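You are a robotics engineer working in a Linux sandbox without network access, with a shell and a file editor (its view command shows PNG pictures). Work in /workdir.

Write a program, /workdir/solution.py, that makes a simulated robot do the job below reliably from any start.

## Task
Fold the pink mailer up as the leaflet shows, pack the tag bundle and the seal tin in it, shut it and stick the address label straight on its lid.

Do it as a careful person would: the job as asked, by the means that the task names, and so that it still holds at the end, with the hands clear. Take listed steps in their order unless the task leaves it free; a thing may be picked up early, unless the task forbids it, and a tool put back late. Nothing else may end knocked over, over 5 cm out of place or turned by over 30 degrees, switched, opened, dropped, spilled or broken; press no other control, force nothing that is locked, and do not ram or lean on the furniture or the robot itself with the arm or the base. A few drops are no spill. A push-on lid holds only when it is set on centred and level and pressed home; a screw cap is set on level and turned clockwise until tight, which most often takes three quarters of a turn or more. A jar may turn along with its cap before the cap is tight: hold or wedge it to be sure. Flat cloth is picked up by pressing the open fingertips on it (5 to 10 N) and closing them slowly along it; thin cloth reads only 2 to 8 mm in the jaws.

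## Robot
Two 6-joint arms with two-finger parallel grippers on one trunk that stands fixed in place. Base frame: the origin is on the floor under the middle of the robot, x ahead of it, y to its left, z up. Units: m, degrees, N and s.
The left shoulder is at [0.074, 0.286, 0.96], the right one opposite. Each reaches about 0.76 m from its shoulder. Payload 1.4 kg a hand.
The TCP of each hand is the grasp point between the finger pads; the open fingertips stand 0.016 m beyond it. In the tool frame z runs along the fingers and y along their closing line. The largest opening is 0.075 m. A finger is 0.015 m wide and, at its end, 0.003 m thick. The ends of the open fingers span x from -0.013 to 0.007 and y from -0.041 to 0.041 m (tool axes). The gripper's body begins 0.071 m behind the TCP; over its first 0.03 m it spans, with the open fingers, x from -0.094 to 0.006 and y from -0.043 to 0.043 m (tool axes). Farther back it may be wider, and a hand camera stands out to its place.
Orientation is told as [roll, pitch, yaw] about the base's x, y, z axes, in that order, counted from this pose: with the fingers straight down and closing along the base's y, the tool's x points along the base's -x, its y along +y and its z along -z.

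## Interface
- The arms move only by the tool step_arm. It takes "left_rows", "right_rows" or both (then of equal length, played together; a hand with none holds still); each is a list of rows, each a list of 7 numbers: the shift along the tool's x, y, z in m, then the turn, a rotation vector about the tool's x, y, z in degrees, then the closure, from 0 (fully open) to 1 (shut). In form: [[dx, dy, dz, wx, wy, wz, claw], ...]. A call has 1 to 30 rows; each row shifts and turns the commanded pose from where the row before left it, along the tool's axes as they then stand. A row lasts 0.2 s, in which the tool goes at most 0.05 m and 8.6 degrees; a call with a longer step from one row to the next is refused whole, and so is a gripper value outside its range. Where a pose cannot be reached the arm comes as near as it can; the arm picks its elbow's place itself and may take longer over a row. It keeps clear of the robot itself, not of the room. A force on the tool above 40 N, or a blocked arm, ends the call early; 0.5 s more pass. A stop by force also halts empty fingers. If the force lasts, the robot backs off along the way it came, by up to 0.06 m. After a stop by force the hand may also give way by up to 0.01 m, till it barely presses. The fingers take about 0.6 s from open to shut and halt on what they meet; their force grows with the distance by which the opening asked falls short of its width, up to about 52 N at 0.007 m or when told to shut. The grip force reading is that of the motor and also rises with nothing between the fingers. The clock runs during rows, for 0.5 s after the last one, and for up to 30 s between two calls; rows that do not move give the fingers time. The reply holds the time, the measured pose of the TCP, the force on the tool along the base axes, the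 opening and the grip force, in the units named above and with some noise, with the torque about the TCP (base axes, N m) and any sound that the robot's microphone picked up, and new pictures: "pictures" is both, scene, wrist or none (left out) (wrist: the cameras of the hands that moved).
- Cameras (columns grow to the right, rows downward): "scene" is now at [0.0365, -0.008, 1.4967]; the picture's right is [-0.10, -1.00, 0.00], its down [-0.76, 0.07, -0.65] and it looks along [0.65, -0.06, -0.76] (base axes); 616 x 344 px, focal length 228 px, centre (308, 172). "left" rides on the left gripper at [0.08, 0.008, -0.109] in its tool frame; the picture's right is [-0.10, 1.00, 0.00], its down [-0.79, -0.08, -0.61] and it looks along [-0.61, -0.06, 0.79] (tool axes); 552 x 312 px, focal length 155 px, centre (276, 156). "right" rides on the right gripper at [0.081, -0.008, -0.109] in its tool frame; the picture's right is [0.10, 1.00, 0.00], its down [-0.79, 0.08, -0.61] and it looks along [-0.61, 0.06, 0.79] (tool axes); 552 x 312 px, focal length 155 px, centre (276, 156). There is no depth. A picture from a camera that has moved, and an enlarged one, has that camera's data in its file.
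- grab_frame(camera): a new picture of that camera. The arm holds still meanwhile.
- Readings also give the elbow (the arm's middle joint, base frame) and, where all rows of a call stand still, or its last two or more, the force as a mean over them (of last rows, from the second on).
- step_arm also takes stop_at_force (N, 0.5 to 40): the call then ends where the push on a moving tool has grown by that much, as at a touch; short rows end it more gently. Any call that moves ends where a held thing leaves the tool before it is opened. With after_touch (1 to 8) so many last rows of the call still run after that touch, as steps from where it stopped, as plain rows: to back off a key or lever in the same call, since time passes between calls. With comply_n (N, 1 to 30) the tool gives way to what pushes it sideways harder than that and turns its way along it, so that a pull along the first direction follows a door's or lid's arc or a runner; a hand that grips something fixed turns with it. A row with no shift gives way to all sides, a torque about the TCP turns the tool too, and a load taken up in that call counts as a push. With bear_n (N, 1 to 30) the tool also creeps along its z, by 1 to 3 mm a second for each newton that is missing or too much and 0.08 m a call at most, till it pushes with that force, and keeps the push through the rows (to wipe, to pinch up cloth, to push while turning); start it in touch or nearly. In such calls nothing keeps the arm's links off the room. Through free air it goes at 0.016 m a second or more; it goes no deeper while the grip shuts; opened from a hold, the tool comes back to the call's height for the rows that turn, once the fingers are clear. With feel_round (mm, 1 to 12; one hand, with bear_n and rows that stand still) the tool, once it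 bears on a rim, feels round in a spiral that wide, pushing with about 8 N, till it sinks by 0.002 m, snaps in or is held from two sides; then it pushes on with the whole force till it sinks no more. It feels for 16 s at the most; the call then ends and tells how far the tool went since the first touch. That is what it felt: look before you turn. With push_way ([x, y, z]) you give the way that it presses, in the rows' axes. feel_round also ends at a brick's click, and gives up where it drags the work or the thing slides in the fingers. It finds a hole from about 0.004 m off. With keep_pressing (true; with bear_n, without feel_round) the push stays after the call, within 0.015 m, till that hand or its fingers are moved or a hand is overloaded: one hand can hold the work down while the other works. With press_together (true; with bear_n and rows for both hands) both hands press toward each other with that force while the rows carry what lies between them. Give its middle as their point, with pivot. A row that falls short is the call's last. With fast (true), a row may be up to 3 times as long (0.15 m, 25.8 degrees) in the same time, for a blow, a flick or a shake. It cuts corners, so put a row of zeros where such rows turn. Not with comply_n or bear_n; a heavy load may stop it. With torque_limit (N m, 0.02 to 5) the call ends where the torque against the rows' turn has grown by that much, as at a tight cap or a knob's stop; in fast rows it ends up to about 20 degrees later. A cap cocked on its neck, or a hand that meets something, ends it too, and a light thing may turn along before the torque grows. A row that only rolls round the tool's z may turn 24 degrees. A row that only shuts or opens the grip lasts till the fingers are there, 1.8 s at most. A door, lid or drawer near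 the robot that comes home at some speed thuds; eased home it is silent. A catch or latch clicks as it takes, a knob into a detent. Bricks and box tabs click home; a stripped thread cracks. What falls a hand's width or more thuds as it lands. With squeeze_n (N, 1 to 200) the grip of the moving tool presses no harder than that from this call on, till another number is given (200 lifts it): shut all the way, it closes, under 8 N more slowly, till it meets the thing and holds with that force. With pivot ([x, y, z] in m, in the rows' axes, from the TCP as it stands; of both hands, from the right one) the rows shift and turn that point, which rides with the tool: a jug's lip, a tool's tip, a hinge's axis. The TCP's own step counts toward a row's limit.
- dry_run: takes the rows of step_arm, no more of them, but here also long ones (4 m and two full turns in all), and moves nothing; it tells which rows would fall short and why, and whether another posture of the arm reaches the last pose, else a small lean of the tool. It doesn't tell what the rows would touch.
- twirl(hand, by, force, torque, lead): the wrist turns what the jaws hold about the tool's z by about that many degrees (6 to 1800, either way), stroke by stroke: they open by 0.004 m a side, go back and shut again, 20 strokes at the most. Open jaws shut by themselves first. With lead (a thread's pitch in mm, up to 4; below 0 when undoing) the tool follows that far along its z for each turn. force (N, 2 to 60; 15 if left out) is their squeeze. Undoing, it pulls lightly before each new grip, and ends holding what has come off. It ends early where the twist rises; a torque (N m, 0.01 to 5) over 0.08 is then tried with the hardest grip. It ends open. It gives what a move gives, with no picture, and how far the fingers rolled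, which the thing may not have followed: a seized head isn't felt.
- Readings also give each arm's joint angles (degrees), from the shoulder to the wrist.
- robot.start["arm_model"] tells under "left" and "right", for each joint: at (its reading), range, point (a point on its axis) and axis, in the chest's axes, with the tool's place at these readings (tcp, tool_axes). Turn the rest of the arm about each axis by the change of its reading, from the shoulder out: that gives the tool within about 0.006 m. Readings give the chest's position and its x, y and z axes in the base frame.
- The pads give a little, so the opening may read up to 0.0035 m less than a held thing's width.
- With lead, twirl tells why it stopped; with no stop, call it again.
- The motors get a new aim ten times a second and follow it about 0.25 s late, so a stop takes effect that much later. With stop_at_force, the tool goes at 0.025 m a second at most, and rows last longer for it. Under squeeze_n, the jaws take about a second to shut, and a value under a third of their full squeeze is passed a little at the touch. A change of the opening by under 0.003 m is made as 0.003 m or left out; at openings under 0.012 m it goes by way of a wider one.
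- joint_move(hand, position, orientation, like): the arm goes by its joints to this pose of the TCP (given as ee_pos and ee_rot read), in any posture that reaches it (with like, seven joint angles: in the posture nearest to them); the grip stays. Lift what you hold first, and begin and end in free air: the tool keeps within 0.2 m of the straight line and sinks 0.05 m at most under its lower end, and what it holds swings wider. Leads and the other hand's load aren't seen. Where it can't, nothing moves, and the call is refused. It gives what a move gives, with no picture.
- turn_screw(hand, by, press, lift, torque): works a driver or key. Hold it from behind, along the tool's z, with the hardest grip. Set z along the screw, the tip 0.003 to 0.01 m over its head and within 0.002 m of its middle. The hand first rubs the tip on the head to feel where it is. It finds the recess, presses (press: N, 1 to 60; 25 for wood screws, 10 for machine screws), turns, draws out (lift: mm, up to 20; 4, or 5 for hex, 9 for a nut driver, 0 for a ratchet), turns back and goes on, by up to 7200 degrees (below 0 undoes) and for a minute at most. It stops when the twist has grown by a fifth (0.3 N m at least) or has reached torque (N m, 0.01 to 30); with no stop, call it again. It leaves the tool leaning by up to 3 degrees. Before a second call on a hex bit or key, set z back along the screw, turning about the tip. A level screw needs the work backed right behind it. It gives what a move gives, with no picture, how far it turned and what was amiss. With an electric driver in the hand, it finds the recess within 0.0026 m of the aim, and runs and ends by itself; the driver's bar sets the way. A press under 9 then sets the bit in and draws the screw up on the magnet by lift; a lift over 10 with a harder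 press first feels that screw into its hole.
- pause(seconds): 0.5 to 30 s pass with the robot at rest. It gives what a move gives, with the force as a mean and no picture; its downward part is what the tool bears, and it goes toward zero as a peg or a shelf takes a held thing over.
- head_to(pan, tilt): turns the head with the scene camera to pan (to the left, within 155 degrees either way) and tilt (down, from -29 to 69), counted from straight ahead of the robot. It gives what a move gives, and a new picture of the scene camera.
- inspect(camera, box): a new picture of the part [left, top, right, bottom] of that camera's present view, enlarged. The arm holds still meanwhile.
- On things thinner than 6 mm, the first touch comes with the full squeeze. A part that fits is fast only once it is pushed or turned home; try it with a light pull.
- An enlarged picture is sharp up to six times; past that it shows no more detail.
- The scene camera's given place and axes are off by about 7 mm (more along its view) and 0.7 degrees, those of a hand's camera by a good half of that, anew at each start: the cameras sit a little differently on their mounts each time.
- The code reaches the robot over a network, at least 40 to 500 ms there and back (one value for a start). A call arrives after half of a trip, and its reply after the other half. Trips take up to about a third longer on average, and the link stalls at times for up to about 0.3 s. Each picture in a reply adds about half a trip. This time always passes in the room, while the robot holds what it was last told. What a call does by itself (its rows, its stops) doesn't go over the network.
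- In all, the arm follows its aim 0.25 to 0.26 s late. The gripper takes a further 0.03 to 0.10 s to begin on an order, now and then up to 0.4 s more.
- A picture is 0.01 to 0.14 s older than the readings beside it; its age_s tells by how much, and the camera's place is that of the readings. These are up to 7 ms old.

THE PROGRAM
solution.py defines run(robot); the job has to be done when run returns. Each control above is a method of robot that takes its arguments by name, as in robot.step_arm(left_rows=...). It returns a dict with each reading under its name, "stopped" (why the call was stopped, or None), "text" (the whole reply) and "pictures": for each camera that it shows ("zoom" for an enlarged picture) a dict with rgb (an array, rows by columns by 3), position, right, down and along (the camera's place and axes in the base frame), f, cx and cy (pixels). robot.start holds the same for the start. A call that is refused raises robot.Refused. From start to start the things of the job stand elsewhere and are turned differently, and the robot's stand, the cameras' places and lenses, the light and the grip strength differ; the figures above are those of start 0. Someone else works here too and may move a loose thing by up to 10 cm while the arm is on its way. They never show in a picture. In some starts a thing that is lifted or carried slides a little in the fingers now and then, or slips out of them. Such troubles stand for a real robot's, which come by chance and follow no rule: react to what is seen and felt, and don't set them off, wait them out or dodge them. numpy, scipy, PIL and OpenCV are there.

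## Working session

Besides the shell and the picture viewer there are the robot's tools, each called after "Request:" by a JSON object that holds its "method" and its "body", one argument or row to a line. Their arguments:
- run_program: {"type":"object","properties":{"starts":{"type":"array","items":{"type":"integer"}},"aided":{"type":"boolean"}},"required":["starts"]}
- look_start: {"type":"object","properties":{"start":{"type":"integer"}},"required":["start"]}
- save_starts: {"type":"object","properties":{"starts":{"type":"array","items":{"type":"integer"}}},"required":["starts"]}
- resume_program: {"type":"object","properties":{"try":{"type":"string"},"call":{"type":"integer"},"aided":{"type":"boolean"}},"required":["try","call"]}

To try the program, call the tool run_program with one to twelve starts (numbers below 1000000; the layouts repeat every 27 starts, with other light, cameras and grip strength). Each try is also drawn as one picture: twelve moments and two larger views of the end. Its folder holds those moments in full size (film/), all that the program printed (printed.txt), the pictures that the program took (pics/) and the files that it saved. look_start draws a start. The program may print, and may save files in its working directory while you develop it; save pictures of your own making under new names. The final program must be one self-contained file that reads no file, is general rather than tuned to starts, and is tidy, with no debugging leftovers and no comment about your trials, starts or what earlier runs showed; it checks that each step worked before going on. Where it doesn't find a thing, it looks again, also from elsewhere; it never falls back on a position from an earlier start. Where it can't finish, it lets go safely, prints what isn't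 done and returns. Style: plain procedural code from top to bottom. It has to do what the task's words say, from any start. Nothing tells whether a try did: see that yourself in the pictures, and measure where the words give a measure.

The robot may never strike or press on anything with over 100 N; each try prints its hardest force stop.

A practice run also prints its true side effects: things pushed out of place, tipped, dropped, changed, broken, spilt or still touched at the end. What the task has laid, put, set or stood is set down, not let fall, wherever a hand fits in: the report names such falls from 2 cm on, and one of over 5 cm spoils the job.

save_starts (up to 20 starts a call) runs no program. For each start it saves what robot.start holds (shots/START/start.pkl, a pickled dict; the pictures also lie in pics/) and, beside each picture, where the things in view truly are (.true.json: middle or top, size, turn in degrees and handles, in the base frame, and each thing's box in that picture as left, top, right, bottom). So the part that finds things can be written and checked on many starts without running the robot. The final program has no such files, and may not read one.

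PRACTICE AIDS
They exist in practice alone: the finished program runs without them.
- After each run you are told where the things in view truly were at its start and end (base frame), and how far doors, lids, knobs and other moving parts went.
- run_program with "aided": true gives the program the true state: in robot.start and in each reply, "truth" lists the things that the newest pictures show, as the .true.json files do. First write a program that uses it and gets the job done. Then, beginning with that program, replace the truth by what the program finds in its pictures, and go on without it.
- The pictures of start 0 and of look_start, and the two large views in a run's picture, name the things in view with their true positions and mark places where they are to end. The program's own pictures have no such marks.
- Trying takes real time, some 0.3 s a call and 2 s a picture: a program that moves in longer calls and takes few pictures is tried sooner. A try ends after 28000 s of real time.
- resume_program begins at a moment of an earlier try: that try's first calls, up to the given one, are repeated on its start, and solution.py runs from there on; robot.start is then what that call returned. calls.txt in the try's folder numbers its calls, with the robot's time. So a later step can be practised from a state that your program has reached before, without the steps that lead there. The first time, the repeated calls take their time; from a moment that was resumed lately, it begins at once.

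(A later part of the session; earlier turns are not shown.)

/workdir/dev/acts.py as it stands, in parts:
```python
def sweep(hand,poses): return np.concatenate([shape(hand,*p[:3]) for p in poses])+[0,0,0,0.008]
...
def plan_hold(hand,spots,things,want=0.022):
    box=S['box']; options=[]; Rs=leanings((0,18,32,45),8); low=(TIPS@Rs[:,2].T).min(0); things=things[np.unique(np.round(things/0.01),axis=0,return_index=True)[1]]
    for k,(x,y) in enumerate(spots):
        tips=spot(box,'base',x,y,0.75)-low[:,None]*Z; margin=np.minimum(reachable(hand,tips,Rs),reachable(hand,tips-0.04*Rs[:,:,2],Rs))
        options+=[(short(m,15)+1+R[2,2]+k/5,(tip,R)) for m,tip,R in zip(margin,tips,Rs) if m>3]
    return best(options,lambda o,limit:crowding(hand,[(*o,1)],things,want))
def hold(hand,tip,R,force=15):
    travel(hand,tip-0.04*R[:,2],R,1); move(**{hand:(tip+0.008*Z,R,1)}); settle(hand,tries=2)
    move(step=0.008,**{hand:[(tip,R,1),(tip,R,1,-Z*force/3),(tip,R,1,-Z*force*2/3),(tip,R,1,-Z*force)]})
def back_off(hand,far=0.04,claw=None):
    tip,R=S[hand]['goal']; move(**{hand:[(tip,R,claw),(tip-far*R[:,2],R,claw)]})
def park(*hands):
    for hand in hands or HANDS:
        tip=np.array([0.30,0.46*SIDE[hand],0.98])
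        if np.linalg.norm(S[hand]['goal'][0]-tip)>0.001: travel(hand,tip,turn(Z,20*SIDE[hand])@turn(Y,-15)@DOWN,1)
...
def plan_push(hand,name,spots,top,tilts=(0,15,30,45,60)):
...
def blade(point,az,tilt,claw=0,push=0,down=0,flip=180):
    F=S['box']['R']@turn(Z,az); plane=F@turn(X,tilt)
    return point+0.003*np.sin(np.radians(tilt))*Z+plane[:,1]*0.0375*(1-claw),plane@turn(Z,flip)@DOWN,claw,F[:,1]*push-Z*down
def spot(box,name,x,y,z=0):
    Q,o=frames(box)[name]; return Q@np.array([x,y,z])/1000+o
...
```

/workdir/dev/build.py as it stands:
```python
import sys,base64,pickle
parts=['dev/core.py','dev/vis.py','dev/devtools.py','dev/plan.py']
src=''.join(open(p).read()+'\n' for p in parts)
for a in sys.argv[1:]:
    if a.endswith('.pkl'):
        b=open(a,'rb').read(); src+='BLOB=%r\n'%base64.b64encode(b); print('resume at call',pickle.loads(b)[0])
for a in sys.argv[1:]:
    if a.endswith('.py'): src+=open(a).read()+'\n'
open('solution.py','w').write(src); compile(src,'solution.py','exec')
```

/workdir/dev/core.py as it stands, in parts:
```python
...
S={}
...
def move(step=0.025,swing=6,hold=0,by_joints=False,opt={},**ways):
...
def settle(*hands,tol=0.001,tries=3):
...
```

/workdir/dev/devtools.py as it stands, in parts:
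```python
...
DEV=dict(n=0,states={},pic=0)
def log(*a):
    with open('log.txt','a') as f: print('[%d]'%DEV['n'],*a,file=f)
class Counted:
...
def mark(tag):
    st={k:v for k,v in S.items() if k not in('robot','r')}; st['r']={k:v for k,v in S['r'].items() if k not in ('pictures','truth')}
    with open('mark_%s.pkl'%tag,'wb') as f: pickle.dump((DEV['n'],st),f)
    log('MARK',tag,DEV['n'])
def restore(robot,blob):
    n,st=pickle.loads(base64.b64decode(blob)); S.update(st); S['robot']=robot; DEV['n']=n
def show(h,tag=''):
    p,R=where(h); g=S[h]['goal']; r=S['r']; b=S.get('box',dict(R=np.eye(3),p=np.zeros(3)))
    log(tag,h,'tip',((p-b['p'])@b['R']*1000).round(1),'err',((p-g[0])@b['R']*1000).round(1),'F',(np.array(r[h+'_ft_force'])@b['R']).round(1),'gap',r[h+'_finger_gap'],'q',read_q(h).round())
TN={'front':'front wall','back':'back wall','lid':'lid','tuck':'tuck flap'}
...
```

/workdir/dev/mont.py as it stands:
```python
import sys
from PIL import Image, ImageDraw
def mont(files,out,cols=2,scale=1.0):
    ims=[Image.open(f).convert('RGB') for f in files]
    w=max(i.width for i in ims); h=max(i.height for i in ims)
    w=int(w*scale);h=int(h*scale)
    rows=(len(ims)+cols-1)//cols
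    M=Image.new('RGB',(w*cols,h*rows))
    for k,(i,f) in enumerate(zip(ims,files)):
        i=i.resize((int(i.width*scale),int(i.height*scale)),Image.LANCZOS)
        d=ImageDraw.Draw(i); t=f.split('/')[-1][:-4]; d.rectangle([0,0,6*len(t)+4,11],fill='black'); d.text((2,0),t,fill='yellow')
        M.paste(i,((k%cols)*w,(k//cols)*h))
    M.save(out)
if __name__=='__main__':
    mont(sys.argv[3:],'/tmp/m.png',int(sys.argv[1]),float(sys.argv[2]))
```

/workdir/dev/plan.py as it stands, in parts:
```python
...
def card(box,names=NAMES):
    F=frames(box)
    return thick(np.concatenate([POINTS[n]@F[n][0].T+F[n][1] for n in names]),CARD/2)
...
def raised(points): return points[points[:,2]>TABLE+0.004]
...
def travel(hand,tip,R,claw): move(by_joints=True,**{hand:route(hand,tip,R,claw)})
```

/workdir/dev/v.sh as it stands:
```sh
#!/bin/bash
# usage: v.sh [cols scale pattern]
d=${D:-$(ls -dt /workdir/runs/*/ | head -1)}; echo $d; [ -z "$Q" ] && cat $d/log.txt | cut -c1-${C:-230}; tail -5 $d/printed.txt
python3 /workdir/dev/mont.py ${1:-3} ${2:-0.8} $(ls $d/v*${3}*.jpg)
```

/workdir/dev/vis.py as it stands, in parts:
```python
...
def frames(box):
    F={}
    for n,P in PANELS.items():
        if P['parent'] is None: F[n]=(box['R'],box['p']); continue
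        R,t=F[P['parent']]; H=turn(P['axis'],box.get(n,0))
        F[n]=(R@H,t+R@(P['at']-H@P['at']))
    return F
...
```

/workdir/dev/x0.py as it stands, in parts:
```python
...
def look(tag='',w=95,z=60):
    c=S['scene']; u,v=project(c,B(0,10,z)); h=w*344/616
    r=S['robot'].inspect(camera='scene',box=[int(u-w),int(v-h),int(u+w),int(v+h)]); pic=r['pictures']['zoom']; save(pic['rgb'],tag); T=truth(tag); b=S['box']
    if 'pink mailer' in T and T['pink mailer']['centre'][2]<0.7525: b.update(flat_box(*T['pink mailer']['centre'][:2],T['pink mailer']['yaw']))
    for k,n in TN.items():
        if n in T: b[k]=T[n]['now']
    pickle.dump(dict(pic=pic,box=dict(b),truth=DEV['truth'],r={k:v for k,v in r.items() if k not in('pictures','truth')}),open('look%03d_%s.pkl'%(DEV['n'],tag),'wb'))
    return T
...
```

```bash
cd /workdir; C=200 dev/v.sh 4 0.55 
```

```text
/workdir/runs/035_start0/
[31]    T flick 392 137 751 -61 t0 | fearR 5
[31]    T  392 137 751 -61 t0 | fearR 5
[36]    T flick 392 137 751 -61 t0 | front 1 fearR 15
[36]    T  392 137 751 -61 t0 | front 1 fearR 15
[40]  right tip [101.4 -71.   24.8] err [-2.2 -1.  -0.5] F [ 1.9 -2.9  3.3] gap 0.0751 q [  46.   30.   42.  -19.   11. -101.]
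[41]    T wedge 392 137 751 -61 t0 | front 1 fearR 17
[42]  right tip [ 74.5 -80.8  24.8] err [29.5 -5.5 -2.2] F [ 8.1 -5.   1.9] gap 0.0751 q [ 62.  37.  27.  -3. -23. -65.]
[43]    T slide 394 143 751 -65 t0 | front 3 fearR 16
[45]    T lift 395 145 751 -66 t0 | front 23 fearR 18
[48]    T front 395 146 751 -68 t0 | front 7 fearR 16
[48] MARK b 48
[54]    T swing 444 166 807 -68 t86 | front 12 back 86 fearR 16
[57]    T swung 405 150 783 -68 t35 | front 8 back 35 fearR 16
[61]    T free 405 150 783 -68 t35 | front 8 back 35
[61] MARK c 61
[61] fold back 105 left 1.61 lever 154 [16, 6, 1, 0, 0, 7] (array([-60., 195.,  69.]), 'lean', array([-0.87, -0.01,  0.5 ]), 'x', array([ 0.07, -0.99,  0.11])) hold 0.73 (array([ 70., -30.,   4.]), 'l
[70] top left tip [-61.3 -23.6 127.2] err [-1.3 -5.4 -4.7] F [-1.6  4.6 -1.4] gap 0.0 q [ 12.  13.  47.  14. -59. -29.]
[71]    T top_back 395 146 751 -68 t0 | front 8 back 122 lid 6 wingL 1 fearR 15
[76]    T back1 395 147 751 -68 t0 | back 55 lid 1 wingL 1
[76] MARK d 76
[76] fold back 135 left 4.56 lever 79 [22, 18, 8, 2, 5, 15] (array([-70., 125.,  49.]), 'lean', array([-0.87, -0.01,  0.5 ]), 'x', array([ 0.47, -0.38,  0.8 ])) hold 0.65 (array([160., -35.,   2.]), '
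[85] top left tip [-65.8  -3.4  53.9] err [ 4.2 -6.1 -6.8] F [-1.1  2.2  3.5] gap 0.0 q [ 17.  35.  50.  -3. -59. -79.]
[86]    T top_back 391 146 751 -67 t0 | lid 3 bearL -1 wingL 1 fearR 15 bearR -2
[91]    T back2 389 146 751 -65 t0 | back 67 lid 1 bearL -1 wingL 2
[91] MARK e 91
[91] fold front 135 right 38.94 lever 44 [12, 5, 1, 0, 0, 0, 0, 0, 0] (array([  60., -102.,  -10.]), 'lean', array([ 0.3 , -0.81,  0.5 ]), 'x', array([ 0.95,  0.21, -0.22])) hold 0.57 (array([-130.,  
    ~~~~^^^^^^^^^^^^^^^^^^^^^^^^^^^^^^^^^^^^^^^^^^^^^^^^^^^^^^^^^^^^^^^^^^^^^^^^^^^^^^^^^^^^^^^^^^^^^^^^^^^^^^^
  File "solution.py", line 483, in fold
    assert c+c2<18
           ^^^^^^^
AssertionError
```

View /tmp/m.png

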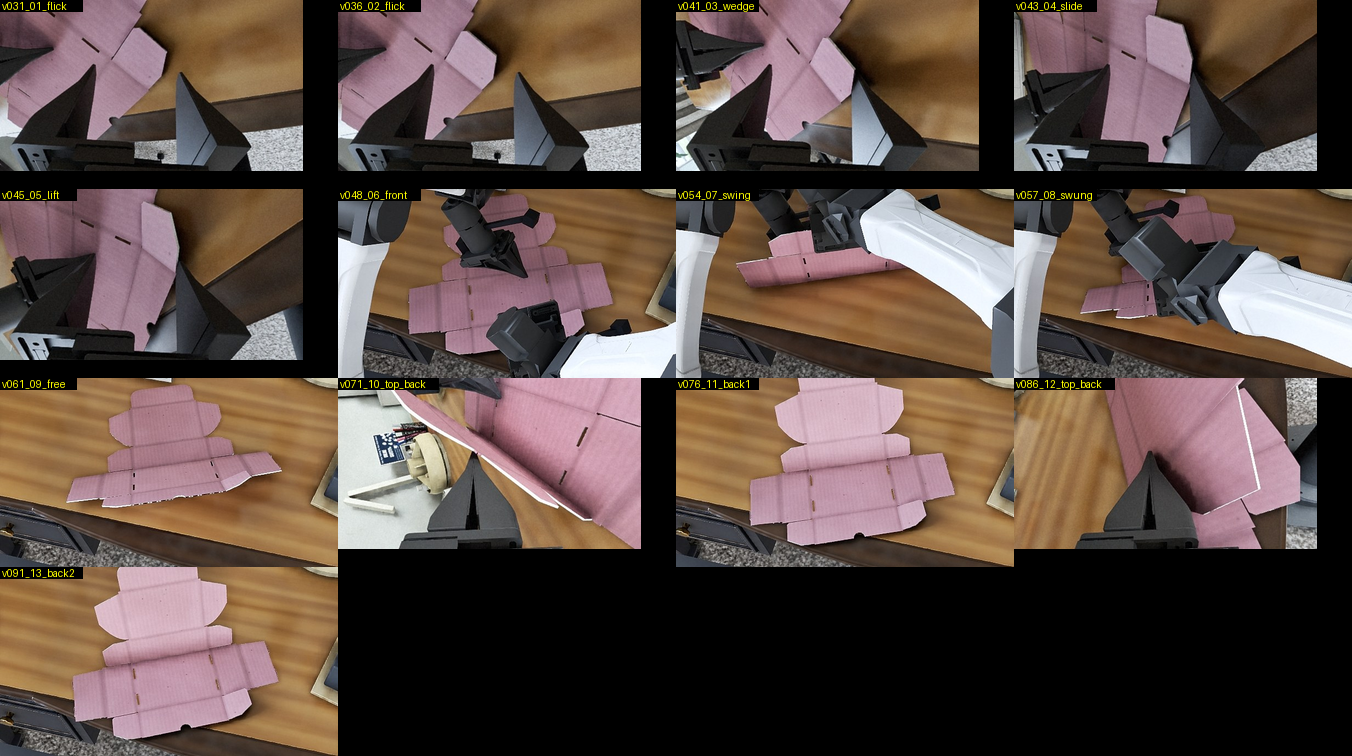

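```bash
cd /workdir; cat > dev/e23.py <<'E'
def angs(h):
    S['robot'].inspect(camera=h,box=[60,30,520,290]); T={t['name'].replace('pink mailer ',''):t for t in DEV['truth']}
    return ' '.join('%s %.1f'%(k,T[n]['now']) for k,n in TN.items() if n in T and abs(T[n]['now'])>0.6)
def run(robot):
    robot=Counted(robot); restore(robot,BLOB); box=S['box']
    def at(a,push=0): 
        s=dict(box,front=a); n=frames(s)['front'][0][:,2]; w=blade(spot(s,'front',45,-100,-0.75),0,40,0 if a<50 else max(0,0)); return (*w[:3],n*push)
    way=[at(a) for a in (0,45,90,120)]
    c,o=plan_hold('left',[(-60,20),(-75,20),(-110,0)],np.r_[sweep('right',way),raised(card(box)),S['room']]); log(c); hold('left',*o)
    w=blade(spot(box,'base',45,-121,1),0,40); travel('right',w[0]+0.03*Z,w[1],0); move(right=w); settle('right',tries=2)
    move(step=0.005,right=[blade(spot(box,'base',45,y,-0.75),0,40,0,p,1) for y,p in ((-120,0),(-108,0.7),(-103,1.5))]); log('in',angs('right')); low=10
    for a,T in ((60,0),(60,0),(60,8),(60,29),(90,0),(90,8),(90,29),(120,0),(120,29),(140,0),(140,29),(160,0),(160,29)):
        move(step=0.012,right=[at(b,1.5) for b in np.linspace(low,a,6)[1:]]); a0=angs('right')
        if T: robot.pause(seconds=T)
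        a1=angs('right'); show('right'); low=a*0.3
        move(step=0.012,right=[at(b) for b in np.linspace(a,low,6)[1:]]); a2=angs('right'); robot.pause(seconds=10); log('RES',a,T,'|',a0,'|',a1,'|',a2,'|',angs('right'))
    back_off('right'); back_off('left'); park(); look('end'); mark('a')
E
python3 dev/build.py dev/x0.py dev/acts.py dev/e23.py runs/035_start0/mark_e.pkl
```

```text
resume at call 91
```

Request:
{"method": "resume_program", "body": {
  "try": "runs/035_start0",
  "call": 91,
  "aided": true
}}

```text
start 0: the program ran to its end; ended at 625 s after 114 calls; force stops 0; side effects: none; picture: runs/036_start0/film.png
truly, at the start (base frame, m): pink mailer middle [0.428, 0.124, 0.751], turned -103.0 degrees; tag bundle middle [0.436, -0.348, 0.768], turned -18.0 degrees; pink mailer inside top [0.432, 0.123, 0.752], turned -103.0 degrees; seal tin middle [0.412, -0.421, 0.767], turned -18.0 degrees; address label middle [0.464, -0.262, 0.834], turned -18.0 degrees; pink mailer right front ear middle [0.322, 0.038, 0.751], turned to -0.0 degrees (shut 90.0, open 0.0); pink mailer front wall middle [0.345, 0.143, 0.751], turned to 0.0 degrees (shut 90.0, open 0.0); pink mailer right outer wall middle [0.401, 0.012, 0.751], turned to -0.0 degrees (shut 90.0, open 0.0); pink mailer right wall top middle [0.394, -0.019, 0.751], turned to 0.0 degrees (shut 90.0, open 0.0); pink mailer right inner wall middle [0.387, -0.049, 0.751], turned to 0.0 degrees (shut 90.0, open 0.0); pink mailer right back ear middle [0.484, -0.001, 0.751], turned to 0.0 degrees (shut 90.0, open 0.0); pink mailer left front ear middle [0.371, 0.248, 0.751], turned to -0.0 degrees (shut 90.0, open 0.0); pink mailer back wall middle [0.511, 0.104, 0.751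], turned to -0.0 degrees (shut 90.0, open 0.0); pink mailer left outer wall middle [0.454, 0.236, 0.751], turned to -0.0 degrees (shut 90.0, open 0.0); pink mailer left wall top middle [0.461, 0.266, 0.751], turned to 0.0 degrees (shut 90.0, open 0.0); label feeder middle [0.476, -0.223, 0.796], turned -18.0 degrees
truly, at the end (base frame, m): pink mailer middle [0.398, 0.148, 0.751], turned -60.0 degrees; tag bundle middle [0.436, -0.348, 0.768], turned -18.0 degrees; pink mailer inside top [0.402, 0.15, 0.752], turned -60.0 degrees; seal tin middle [0.412, -0.421, 0.767], turned -18.0 degrees; address label middle [0.464, -0.262, 0.834], turned -18.0 degrees; pink mailer left lid wing middle [0.437, 0.285, 0.856], turned to 1.3 degrees (shut 90.0, open 0.0); pink mailer left inner wall middle [0.31, 0.301, 0.752], turned to 0.0 degrees (shut 90.0, open 0.0); pink mailer left back ear middle [0.403, 0.275, 0.776], turned to -0.7 degrees (shut 90.0, open 0.0); pink mailer left wall top middle [0.325, 0.275, 0.752], turned to 0.0 degrees (shut 90.0, open 0.0); swap goods board middle [0.45, -0.305, 0.754], turned -18.0 degrees; pink mailer left outer wall middle [0.341, 0.248, 0.751], turned to 0.6 degrees (shut 90.0, open 0.0); pink mailer tuck flap middle [0.514, 0.215, 0.928], turned to 0.0 degrees (shut 90.0, open 0.0); pink mailer lid middle [0.486, 0.199, 0.854], turned to 0.8 degrees (shut 90.0, open 0.0); pink mailer left front ear middle [0.273, 0.2, 0.757], turned to 1.2 degrees (shut 90.0, open 0.0); label feeder middle [0.476, -0.223, 0.796], turned -18.0 degrees; pink mailer back wall middle [0.457, 0.182, 0.778], turned to 65.9 degrees (shut 90.0, open 0.0)
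truly, parts that move: pink mailer right front ear turns from 90 (shut) to 0 (open) degrees: -0 at the start, -0 to 17.6 on the way, 15 at the end; pink mailer front wall turns from 90 (shut) to 0 (open) degrees: 0 at the start, 0 to 28.3 on the way, 10.7 at the end; pink mailer right outer wall turns from 90 (shut) to 0 (open) degrees: -0 at the start, -0.2 to 0.5 on the way, 0.1 at the end; pink mailer right wall top turns from 90 (shut) to 0 (open) degrees: 0 at the start, -0.6 to 0 on the way, -0.3 at the end; pink mailer right inner wall turns from 90 (shut) to 0 (open) degrees: 0 at the start, 0 to 0.7 on the way, 0.2 at the end; pink mailer right back ear turns from 90 (shut) to 0 (open) degrees: 0 at the start, -1.6 to 0 on the way, -1.2 at the end; pink mailer left front ear turns from 90 (shut) to 0 (open) degrees: -0 at the start, -0 to 1.4 on the way, 1.2 at the end; pink mailer back wall turns from 90 (shut) to 0 (open) degrees: -0 at the start, -0 to 121.5 on the way, 65.9 at the end
```

```bash
cd /workdir; C=260 dev/v.sh 4 0.55 | sed 's/ gap 0.*//; s/ back [0-9.]* lid [0-9.]*//g; s/ bear[LR] -*[0-9.]*//g; s/ wing[LR] [0-9.]*//g; s/ back [0-9.]*//g'
```

```text
/workdir/runs/036_start0/
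[91] 0.499861931463281
[102] in front 7.9 fearR 15.1
[105]  right tip [ 53.  -57.6  52.2] err [  8.   -7.6 -11.5] F [ 3.2 -5.8 -1.7]
[109] RES 60 0 | front 28.2 fearL 1.4 outerL 3.4 fearR 15.1 | front 28.3 fearL 1.4 outerL 3.4 fearR 15.1 | front 10.8 fearL 1.4 outerL 0.7 fearR 15.0 | front 1
[112]  right tip [ 41.3 -41.5  69. ] err [-3.7  8.4  5.2] F [ 2.5 -5.  -0.1]
[116] RES 60 0 | front 10.8 fearL 1.3 outerL 0.7 fearR 15.0 | front 10.8 fearL 1.3 outerL 0.7 fearR 15.0 | front 10.8 fearL 1.3 outerL 0.7 fear
[120]  right tip [ 42.1 -40.9  68.6] err [-2.9  9.   4.9] F [ 2.1 -6.1 -1.2]
[124] RES 60 8 | front 10.8 fearL 1.3 fearR 15.0 | front 10.7 fearL 1.3 fearR 15.0 | front 10.7 fearL 1.3 fearR 15.0 | front 10.7 lid
[128]  right tip [ 40.9 -40.3  70.5] err [-4.1  9.7  6.7] F [ 0.6 -3.7 -1.8]
[132] RES 60 29 | front 10.7 fearL 1.3 fearR 15.0 | front 10.7 fearL 1.3 fearR 15.0 | front 10.7 fearL 1.3 fearR 15.0 | front 10.7 li
[135]  right tip [ 42.1 -20.1  77.8] err [-2.9  7.9  7.8] F [ 3.9 -6.7  0. ]
[139] RES 90 0 | front 10.7 fearL 1.3 fearR 15.0 | front 10.7 fearL 1.3 fearR 15.0 | front 10.7 fearL 1.3 fearR 15.0 | front 10.7 lid
[143]  right tip [ 41.4 -19.7  77.2] err [-3.6  8.4  7.1] F [ 2.  -6.2 -0.8]
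[147] RES 90 8 | front 10.7 fearL 1.3 fearR 15.0 | front 10.7 fearL 1.3 fearR 15.0 | front 10.7 fearL 1.3 fearR 15.0 | front 10.7
[151]  right tip [ 42.2 -19.8  76.4] err [-2.8  8.2  6.4] F [ 3.7 -4.9  0.8]
[155] RES 90 29 | front 10.7 fearL 1.3 fearR 15.0 | front 10.7 fearL 1.3 fearR 15.0 | front 10.7 fearL 1.3 fearR 15.0 | front 10.7
[158]  right tip [41.8 -0.8 65.5] err [-3.2  5.2  1. ] F [ 1.8 -4.2  0.9]
[162] RES 120 0 | front 10.7 fearL 1.3 fearR 15.0 | front 10.7 fearL 1.3 fearR 15.0 | front 10.7 fearL 1.3 fearR 15.0 | front 10.7
[166]  right tip [43.8 -1.  66.2] err [-1.2  4.9  1.7] F [ 4.6 -8.3  1.5]
[170] RES 120 29 | front 10.7 fearL 1.3 fearR 15.0 | front 10.7 fearL 1.3 fearR 15.0 | front 10.7 fearL 1.3 fearR 15.0 | front 10.7
[173]  right tip [45.   6.1 52.3] err [-0.   0.2 -2.6] F [ 3.2 -5.4  1.9]
[177] RES 140 0 | front 10.7 fearL 1.3 fearR 15.0 | front 10.7 fearL 1.3 fearR 15.0 | front 10.7 fearL 1.3 fearR 15.0 | front 10.7
[181]  right tip [44.4  7.8 53.1] err [-0.6  1.9 -1.8] F [ 3.8 -7.2  2.3]
[185] RES 140 29 | front 10.7 fearL 1.3 fearR 15.0 | front 10.7 fearL 1.2 fearR 15.0 | front 10.7 fearL 1.2 fearR 15.0 | front 10.7
[188]  right tip [44.3 11.2 36.3] err [-0.7 -2.6 -5.5] F [ 5.  -7.9  3.2]
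[192] RES 160 0 | front 10.7 fearL 1.2 fearR 15.0 | front 10.7 fearL 1.2 fearR 15.0 | front 10.7 fearL 1.2 fearR 15.0 | front 10.7 fearL 1.
[196]  right tip [44.5 11.8 34.9] err [-0.5 -2.  -6.9] F [ 2.1 -4.   2.8]
[200] RES 160 29 | front 10.7 fearL 1.2 fearR 15.0 | front 10.7 fearL 1.2 fearR 15.0 | front 10.7 fearL 1.2 fearR 15.0 | front 10.7 fearL 1
[205]    T end 398 148 751 -60 t0 | fearL 1 outerL 1
[205] MARK a 205
```

```bash
cd /workdir; cat > dev/e23.py <<'E'
def angs(h):
    S['robot'].inspect(camera='scene',box=[150,120,400,260]); T={t['name'].replace('pink mailer ',''):t for t in DEV['truth']}
    s=' '.join('%s %.1f'%(k,T[TN[k]]['now']) for k in ('back','lid') if TN[k] in T)
    if 'back' not in s:
        S['robot'].grab_frame(camera='right'); T={t['name'].replace('pink mailer ',''):t for t in DEV['truth']}
        s=' '.join('%s %.1f'%(k,T[TN[k]]['now']) for k in ('back','lid') if TN[k] in T)
    return s
def run(robot):
    robot=Counted(robot); restore(robot,BLOB); box=S['box']; hand='left'
    c,plan=plan_push(hand,'back',[('lid',x,y) for y in (150,180,210) for x in (-60,0,60)],105)
    things=np.r_[sweep(hand,plan['enter']+plan['way']+plan['leave']),plan['swept'],raised(card(box)),S['room']]
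    c2,o=plan_hold('right',[(50,-30),(70,-30),(0,-30)],things); hold('right',*o); log('held',angs(hand))
    travel(hand,*plan['enter'][0]); move(**{hand:plan['enter'][1]}); settle(hand,tries=1); way=plan['way']; log(len(way))
    for n,T in ((3,0),(3,0),(3,5),(3,29),(5,0),(5,0),(5,5),(5,29),(5,29)):
        move(step=0.012,**{hand:way[:n]}); a0=angs(hand)
        if T: robot.pause(seconds=T)
        a1=angs(hand); show(hand)
        move(step=0.012,**{hand:[w[:3] for w in way[:n][::-1]]+[plan['enter'][1]]}); a2=angs(hand); robot.pause(seconds=20); log('RES',n,T,'|',a0,'|',a1,'|',a2,'|',angs(hand))
E
python3 dev/build.py dev/x0.py dev/acts.py dev/e23.py runs/035_start0/mark_c.pkl
```

```text
resume at call 61
```

Request:
{"method": "resume_program", "body": {
  "try": "runs/035_start0",
  "call": 61,
  "aided": true
}}

```text
start 0: the program ran to its end; ended at 533 s after 76 calls; force stops 0; side effects: swap box is still touched; picture: runs/037_start0/film.png
truly, at the start (base frame, m): pink mailer middle [0.428, 0.124, 0.751], turned -103.0 degrees; tag bundle middle [0.436, -0.348, 0.768], turned -18.0 degrees; pink mailer inside top [0.432, 0.123, 0.752], turned -103.0 degrees; seal tin middle [0.412, -0.421, 0.767], turned -18.0 degrees; address label middle [0.464, -0.262, 0.834], turned -18.0 degrees; pink mailer right front ear middle [0.322, 0.038, 0.751], turned to -0.0 degrees (shut 90.0, open 0.0); pink mailer front wall middle [0.345, 0.143, 0.751], turned to 0.0 degrees (shut 90.0, open 0.0); pink mailer right outer wall middle [0.401, 0.012, 0.751], turned to -0.0 degrees (shut 90.0, open 0.0); pink mailer right wall top middle [0.394, -0.019, 0.751], turned to 0.0 degrees (shut 90.0, open 0.0); pink mailer right inner wall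 middle [0.387, -0.049, 0.751], turned to 0.0 degrees (shut 90.0, open 0.0); pink mailer right back ear middle [0.484, -0.001, 0.751], turned to 0.0 degrees (shut 90.0, open 0.0); pink mailer left front ear middle [0.371, 0.248, 0.751], turned to -0.0 degrees (shut 90.0, open 0.0); pink mailer back wall middle [0.511, 0.104, 0.751], turned to -0.0 degrees (shut 90.0, open 0.0); pink mailer left outer wall middle [0.454, 0.236, 0.751], turned to -0.0 degrees (shut 90.0, open 0.0); pink mailer left wall top middle [0.461, 0.266, 0.751], turned to 0.0 degrees (shut 90.0, open 0.0); label feeder middle [0.476, -0.223, 0.796], turned -18.0 degrees
truly, at the end (base frame, m): pink mailer middle [0.395, 0.148, 0.751], turned -68.0 degrees; pink mailer inside top [0.398, 0.15, 0.752], turned -68.0 degrees; pink mailer right front ear middle [0.359, 0.018, 0.761], turned to 15.0 degrees (shut 90.0, open 0.0); pink mailer right outer wall middle [0.438, 0.042, 0.751], turned to 0.3 degrees (shut 90.0, open 0.0); pink mailer front wall middle [0.317, 0.116, 0.755], turned to 7.5 degrees (shut 90.0, open 0.0); pink mailer right wall top middle [0.45, 0.013, 0.751], turned to -0.0 degrees (shut 90.0, open 0.0); pink mailer left lid wing middle [0.449, 0.278, 0.857], turned to 1.4 degrees (shut 90.0, open 0.0); pink mailer right inner wall middle [0.462, -0.015, 0.751], turned to -0.0 degrees (shut 90.0, open 0.0); pink mailer right back ear middle [0.497, 0.074, 0.776], turned to 0.0 degrees (shut 90.0, open 0.0); pink mailer lid middle [0.487, 0.186, 0.855], turned to 1.1 degrees (shut 90.0, open 0.0); pink mailer back wall middle [0.457, 0.174, 0.778], turned to 66.9 degrees (shut 90.0, open 0.0); pink mailer left back ear middle [0.415, 0.274, 0.776], turned to 0.1 degrees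 (shut 90.0, open 0.0); pink mailer tuck flap middle [0.514, 0.198, 0.93], turned to 0.0 degrees (shut 90.0, open 0.0); pink mailer right lid wing middle [0.525, 0.095, 0.857], turned to 0.0 degrees (shut 90.0, open 0.0); pink mailer left front ear middle [0.277, 0.217, 0.755], turned to -0.0 degrees (shut 90.0, open 0.0); pink mailer left outer wall middle [0.351, 0.255, 0.751], turned to 0.3 degrees (shut 90.0, open 0.0)
truly, parts that move: pink mailer right front ear turns from 90 (shut) to 0 (open) degrees: -0 at the start, -0 to 17.6 on the way, 15 at the end; pink mailer front wall turns from 90 (shut) to 0 (open) degrees: 0 at the start, 0 to 22.7 on the way, 7.5 at the end; pink mailer right outer wall turns from 90 (shut) to 0 (open) degrees: -0 at the start, -0 to 0.5 on the way, 0.3 at the end; pink mailer right wall top turns from 90 (shut) to 0 (open) degrees: 0 at the start, 0 to 0 on the way, -0 at the end; pink mailer right inner wall turns from 90 (shut) to 0 (open) degrees: 0 at the start, 0 to 0 on the way, -0 at the end; pink mailer right back ear turns from 90 (shut) to 0 (open) degrees: 0 at the start, 0 to 0 on the way, 0 at the end; pink mailer left front ear turns from 90 (shut) to 0 (open) degrees: -0 at the start, -0 to -0 on the way, -0 at the end; pink mailer back wall turns from 90 (shut) to 0 (open) degrees: -0 at the start, -0 to 122.2 on the way, 66.9 at the end
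```

```bash
cd /workdir; d=$(ls -dt runs/*/ | head -1); sed 's/ gap 0.*//' $d/log.txt
```

```text
[67] held back 33.8 lid -0.0
[69] 5
[72]  left tip [-59.7  78.  148. ] err [ 0.3 -2.5 -2.7] F [-2.7  9.5 -2.4]
[76] RES 3 0 | back 82.3 lid 5.7 | back 82.3 lid 5.7 | back 37.0 lid 0.6 | back 37.0 lid 0.6
[79]  left tip [-60.4  78.6 147.9] err [-0.4 -1.9 -2.8] F [-2.   7.1 -0.8]
[83] RES 3 0 | back 82.0 lid 5.4 | back 82.0 lid 5.4 | back 37.6 lid 0.6 | back 37.6 lid 0.6
[87]  left tip [-61.6  78.9 148. ] err [-1.6 -1.6 -2.7] F [-2.1  9.2 -3.3]
[91] RES 3 5 | back 82.1 lid 5.3 | back 82.2 lid 5.3 | back 38.6 lid 0.6 | back 38.6 lid 0.6
[95]  left tip [-62.3  77.8 148.7] err [-2.3 -2.7 -2. ] F [-2.2  7.3 -2.5]
[99] RES 3 29 | back 82.5 lid 5.3 | back 82.9 lid 5.3 | back 39.6 lid 0.6 | back 39.6 lid 0.6
[102]  left tip [-63.6 -17.7 130.6] err [-3.6  0.4 -1.4] F [-3.   5.  -0.2]
[106] RES 5 0 | back 119.1 lid 6.1 | back 119.1 lid 6.1 | back 54.6 lid 0.9 | back 54.6 lid 0.9
[109]  left tip [-61.8 -19.6 131.1] err [-1.8 -1.5 -0.8] F [ 0.2  3.6 -0.5]
[113] RES 5 0 | back 120.1 lid 5.2 | back 120.1 lid 5.2 | back 60.0 lid 1.0 | back 60.0 lid 0.9
[117]  left tip [-63.3 -20.  130.1] err [-3.3 -1.8 -1.9] F [-2.   4.7 -1.6]
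[121] RES 5 5 | back 120.7 lid 4.8 | back 120.9 lid 4.8 | back 65.5 lid 1.1 | back 65.5 lid 1.0
[125]  left tip [-63.5 -19.8 129.2] err [-3.5 -1.7 -2.8] F [-3.1  5.  -1. ]
[129] RES 5 29 | back 121.1 lid 4.4 | back 121.6 lid 4.4 | back 66.5 lid 1.1 | back 66.5 lid 1.1
[133]  left tip [-62.2 -20.9 128.1] err [-2.2 -2.7 -3.9] F [-2.4  5.3 -1.2]
[137] RES 5 29 | back 121.8 lid 4.4 | back 122.2 lid 4.4 | back 66.9 lid 1.1 | back 66.9 lid 1.1
```

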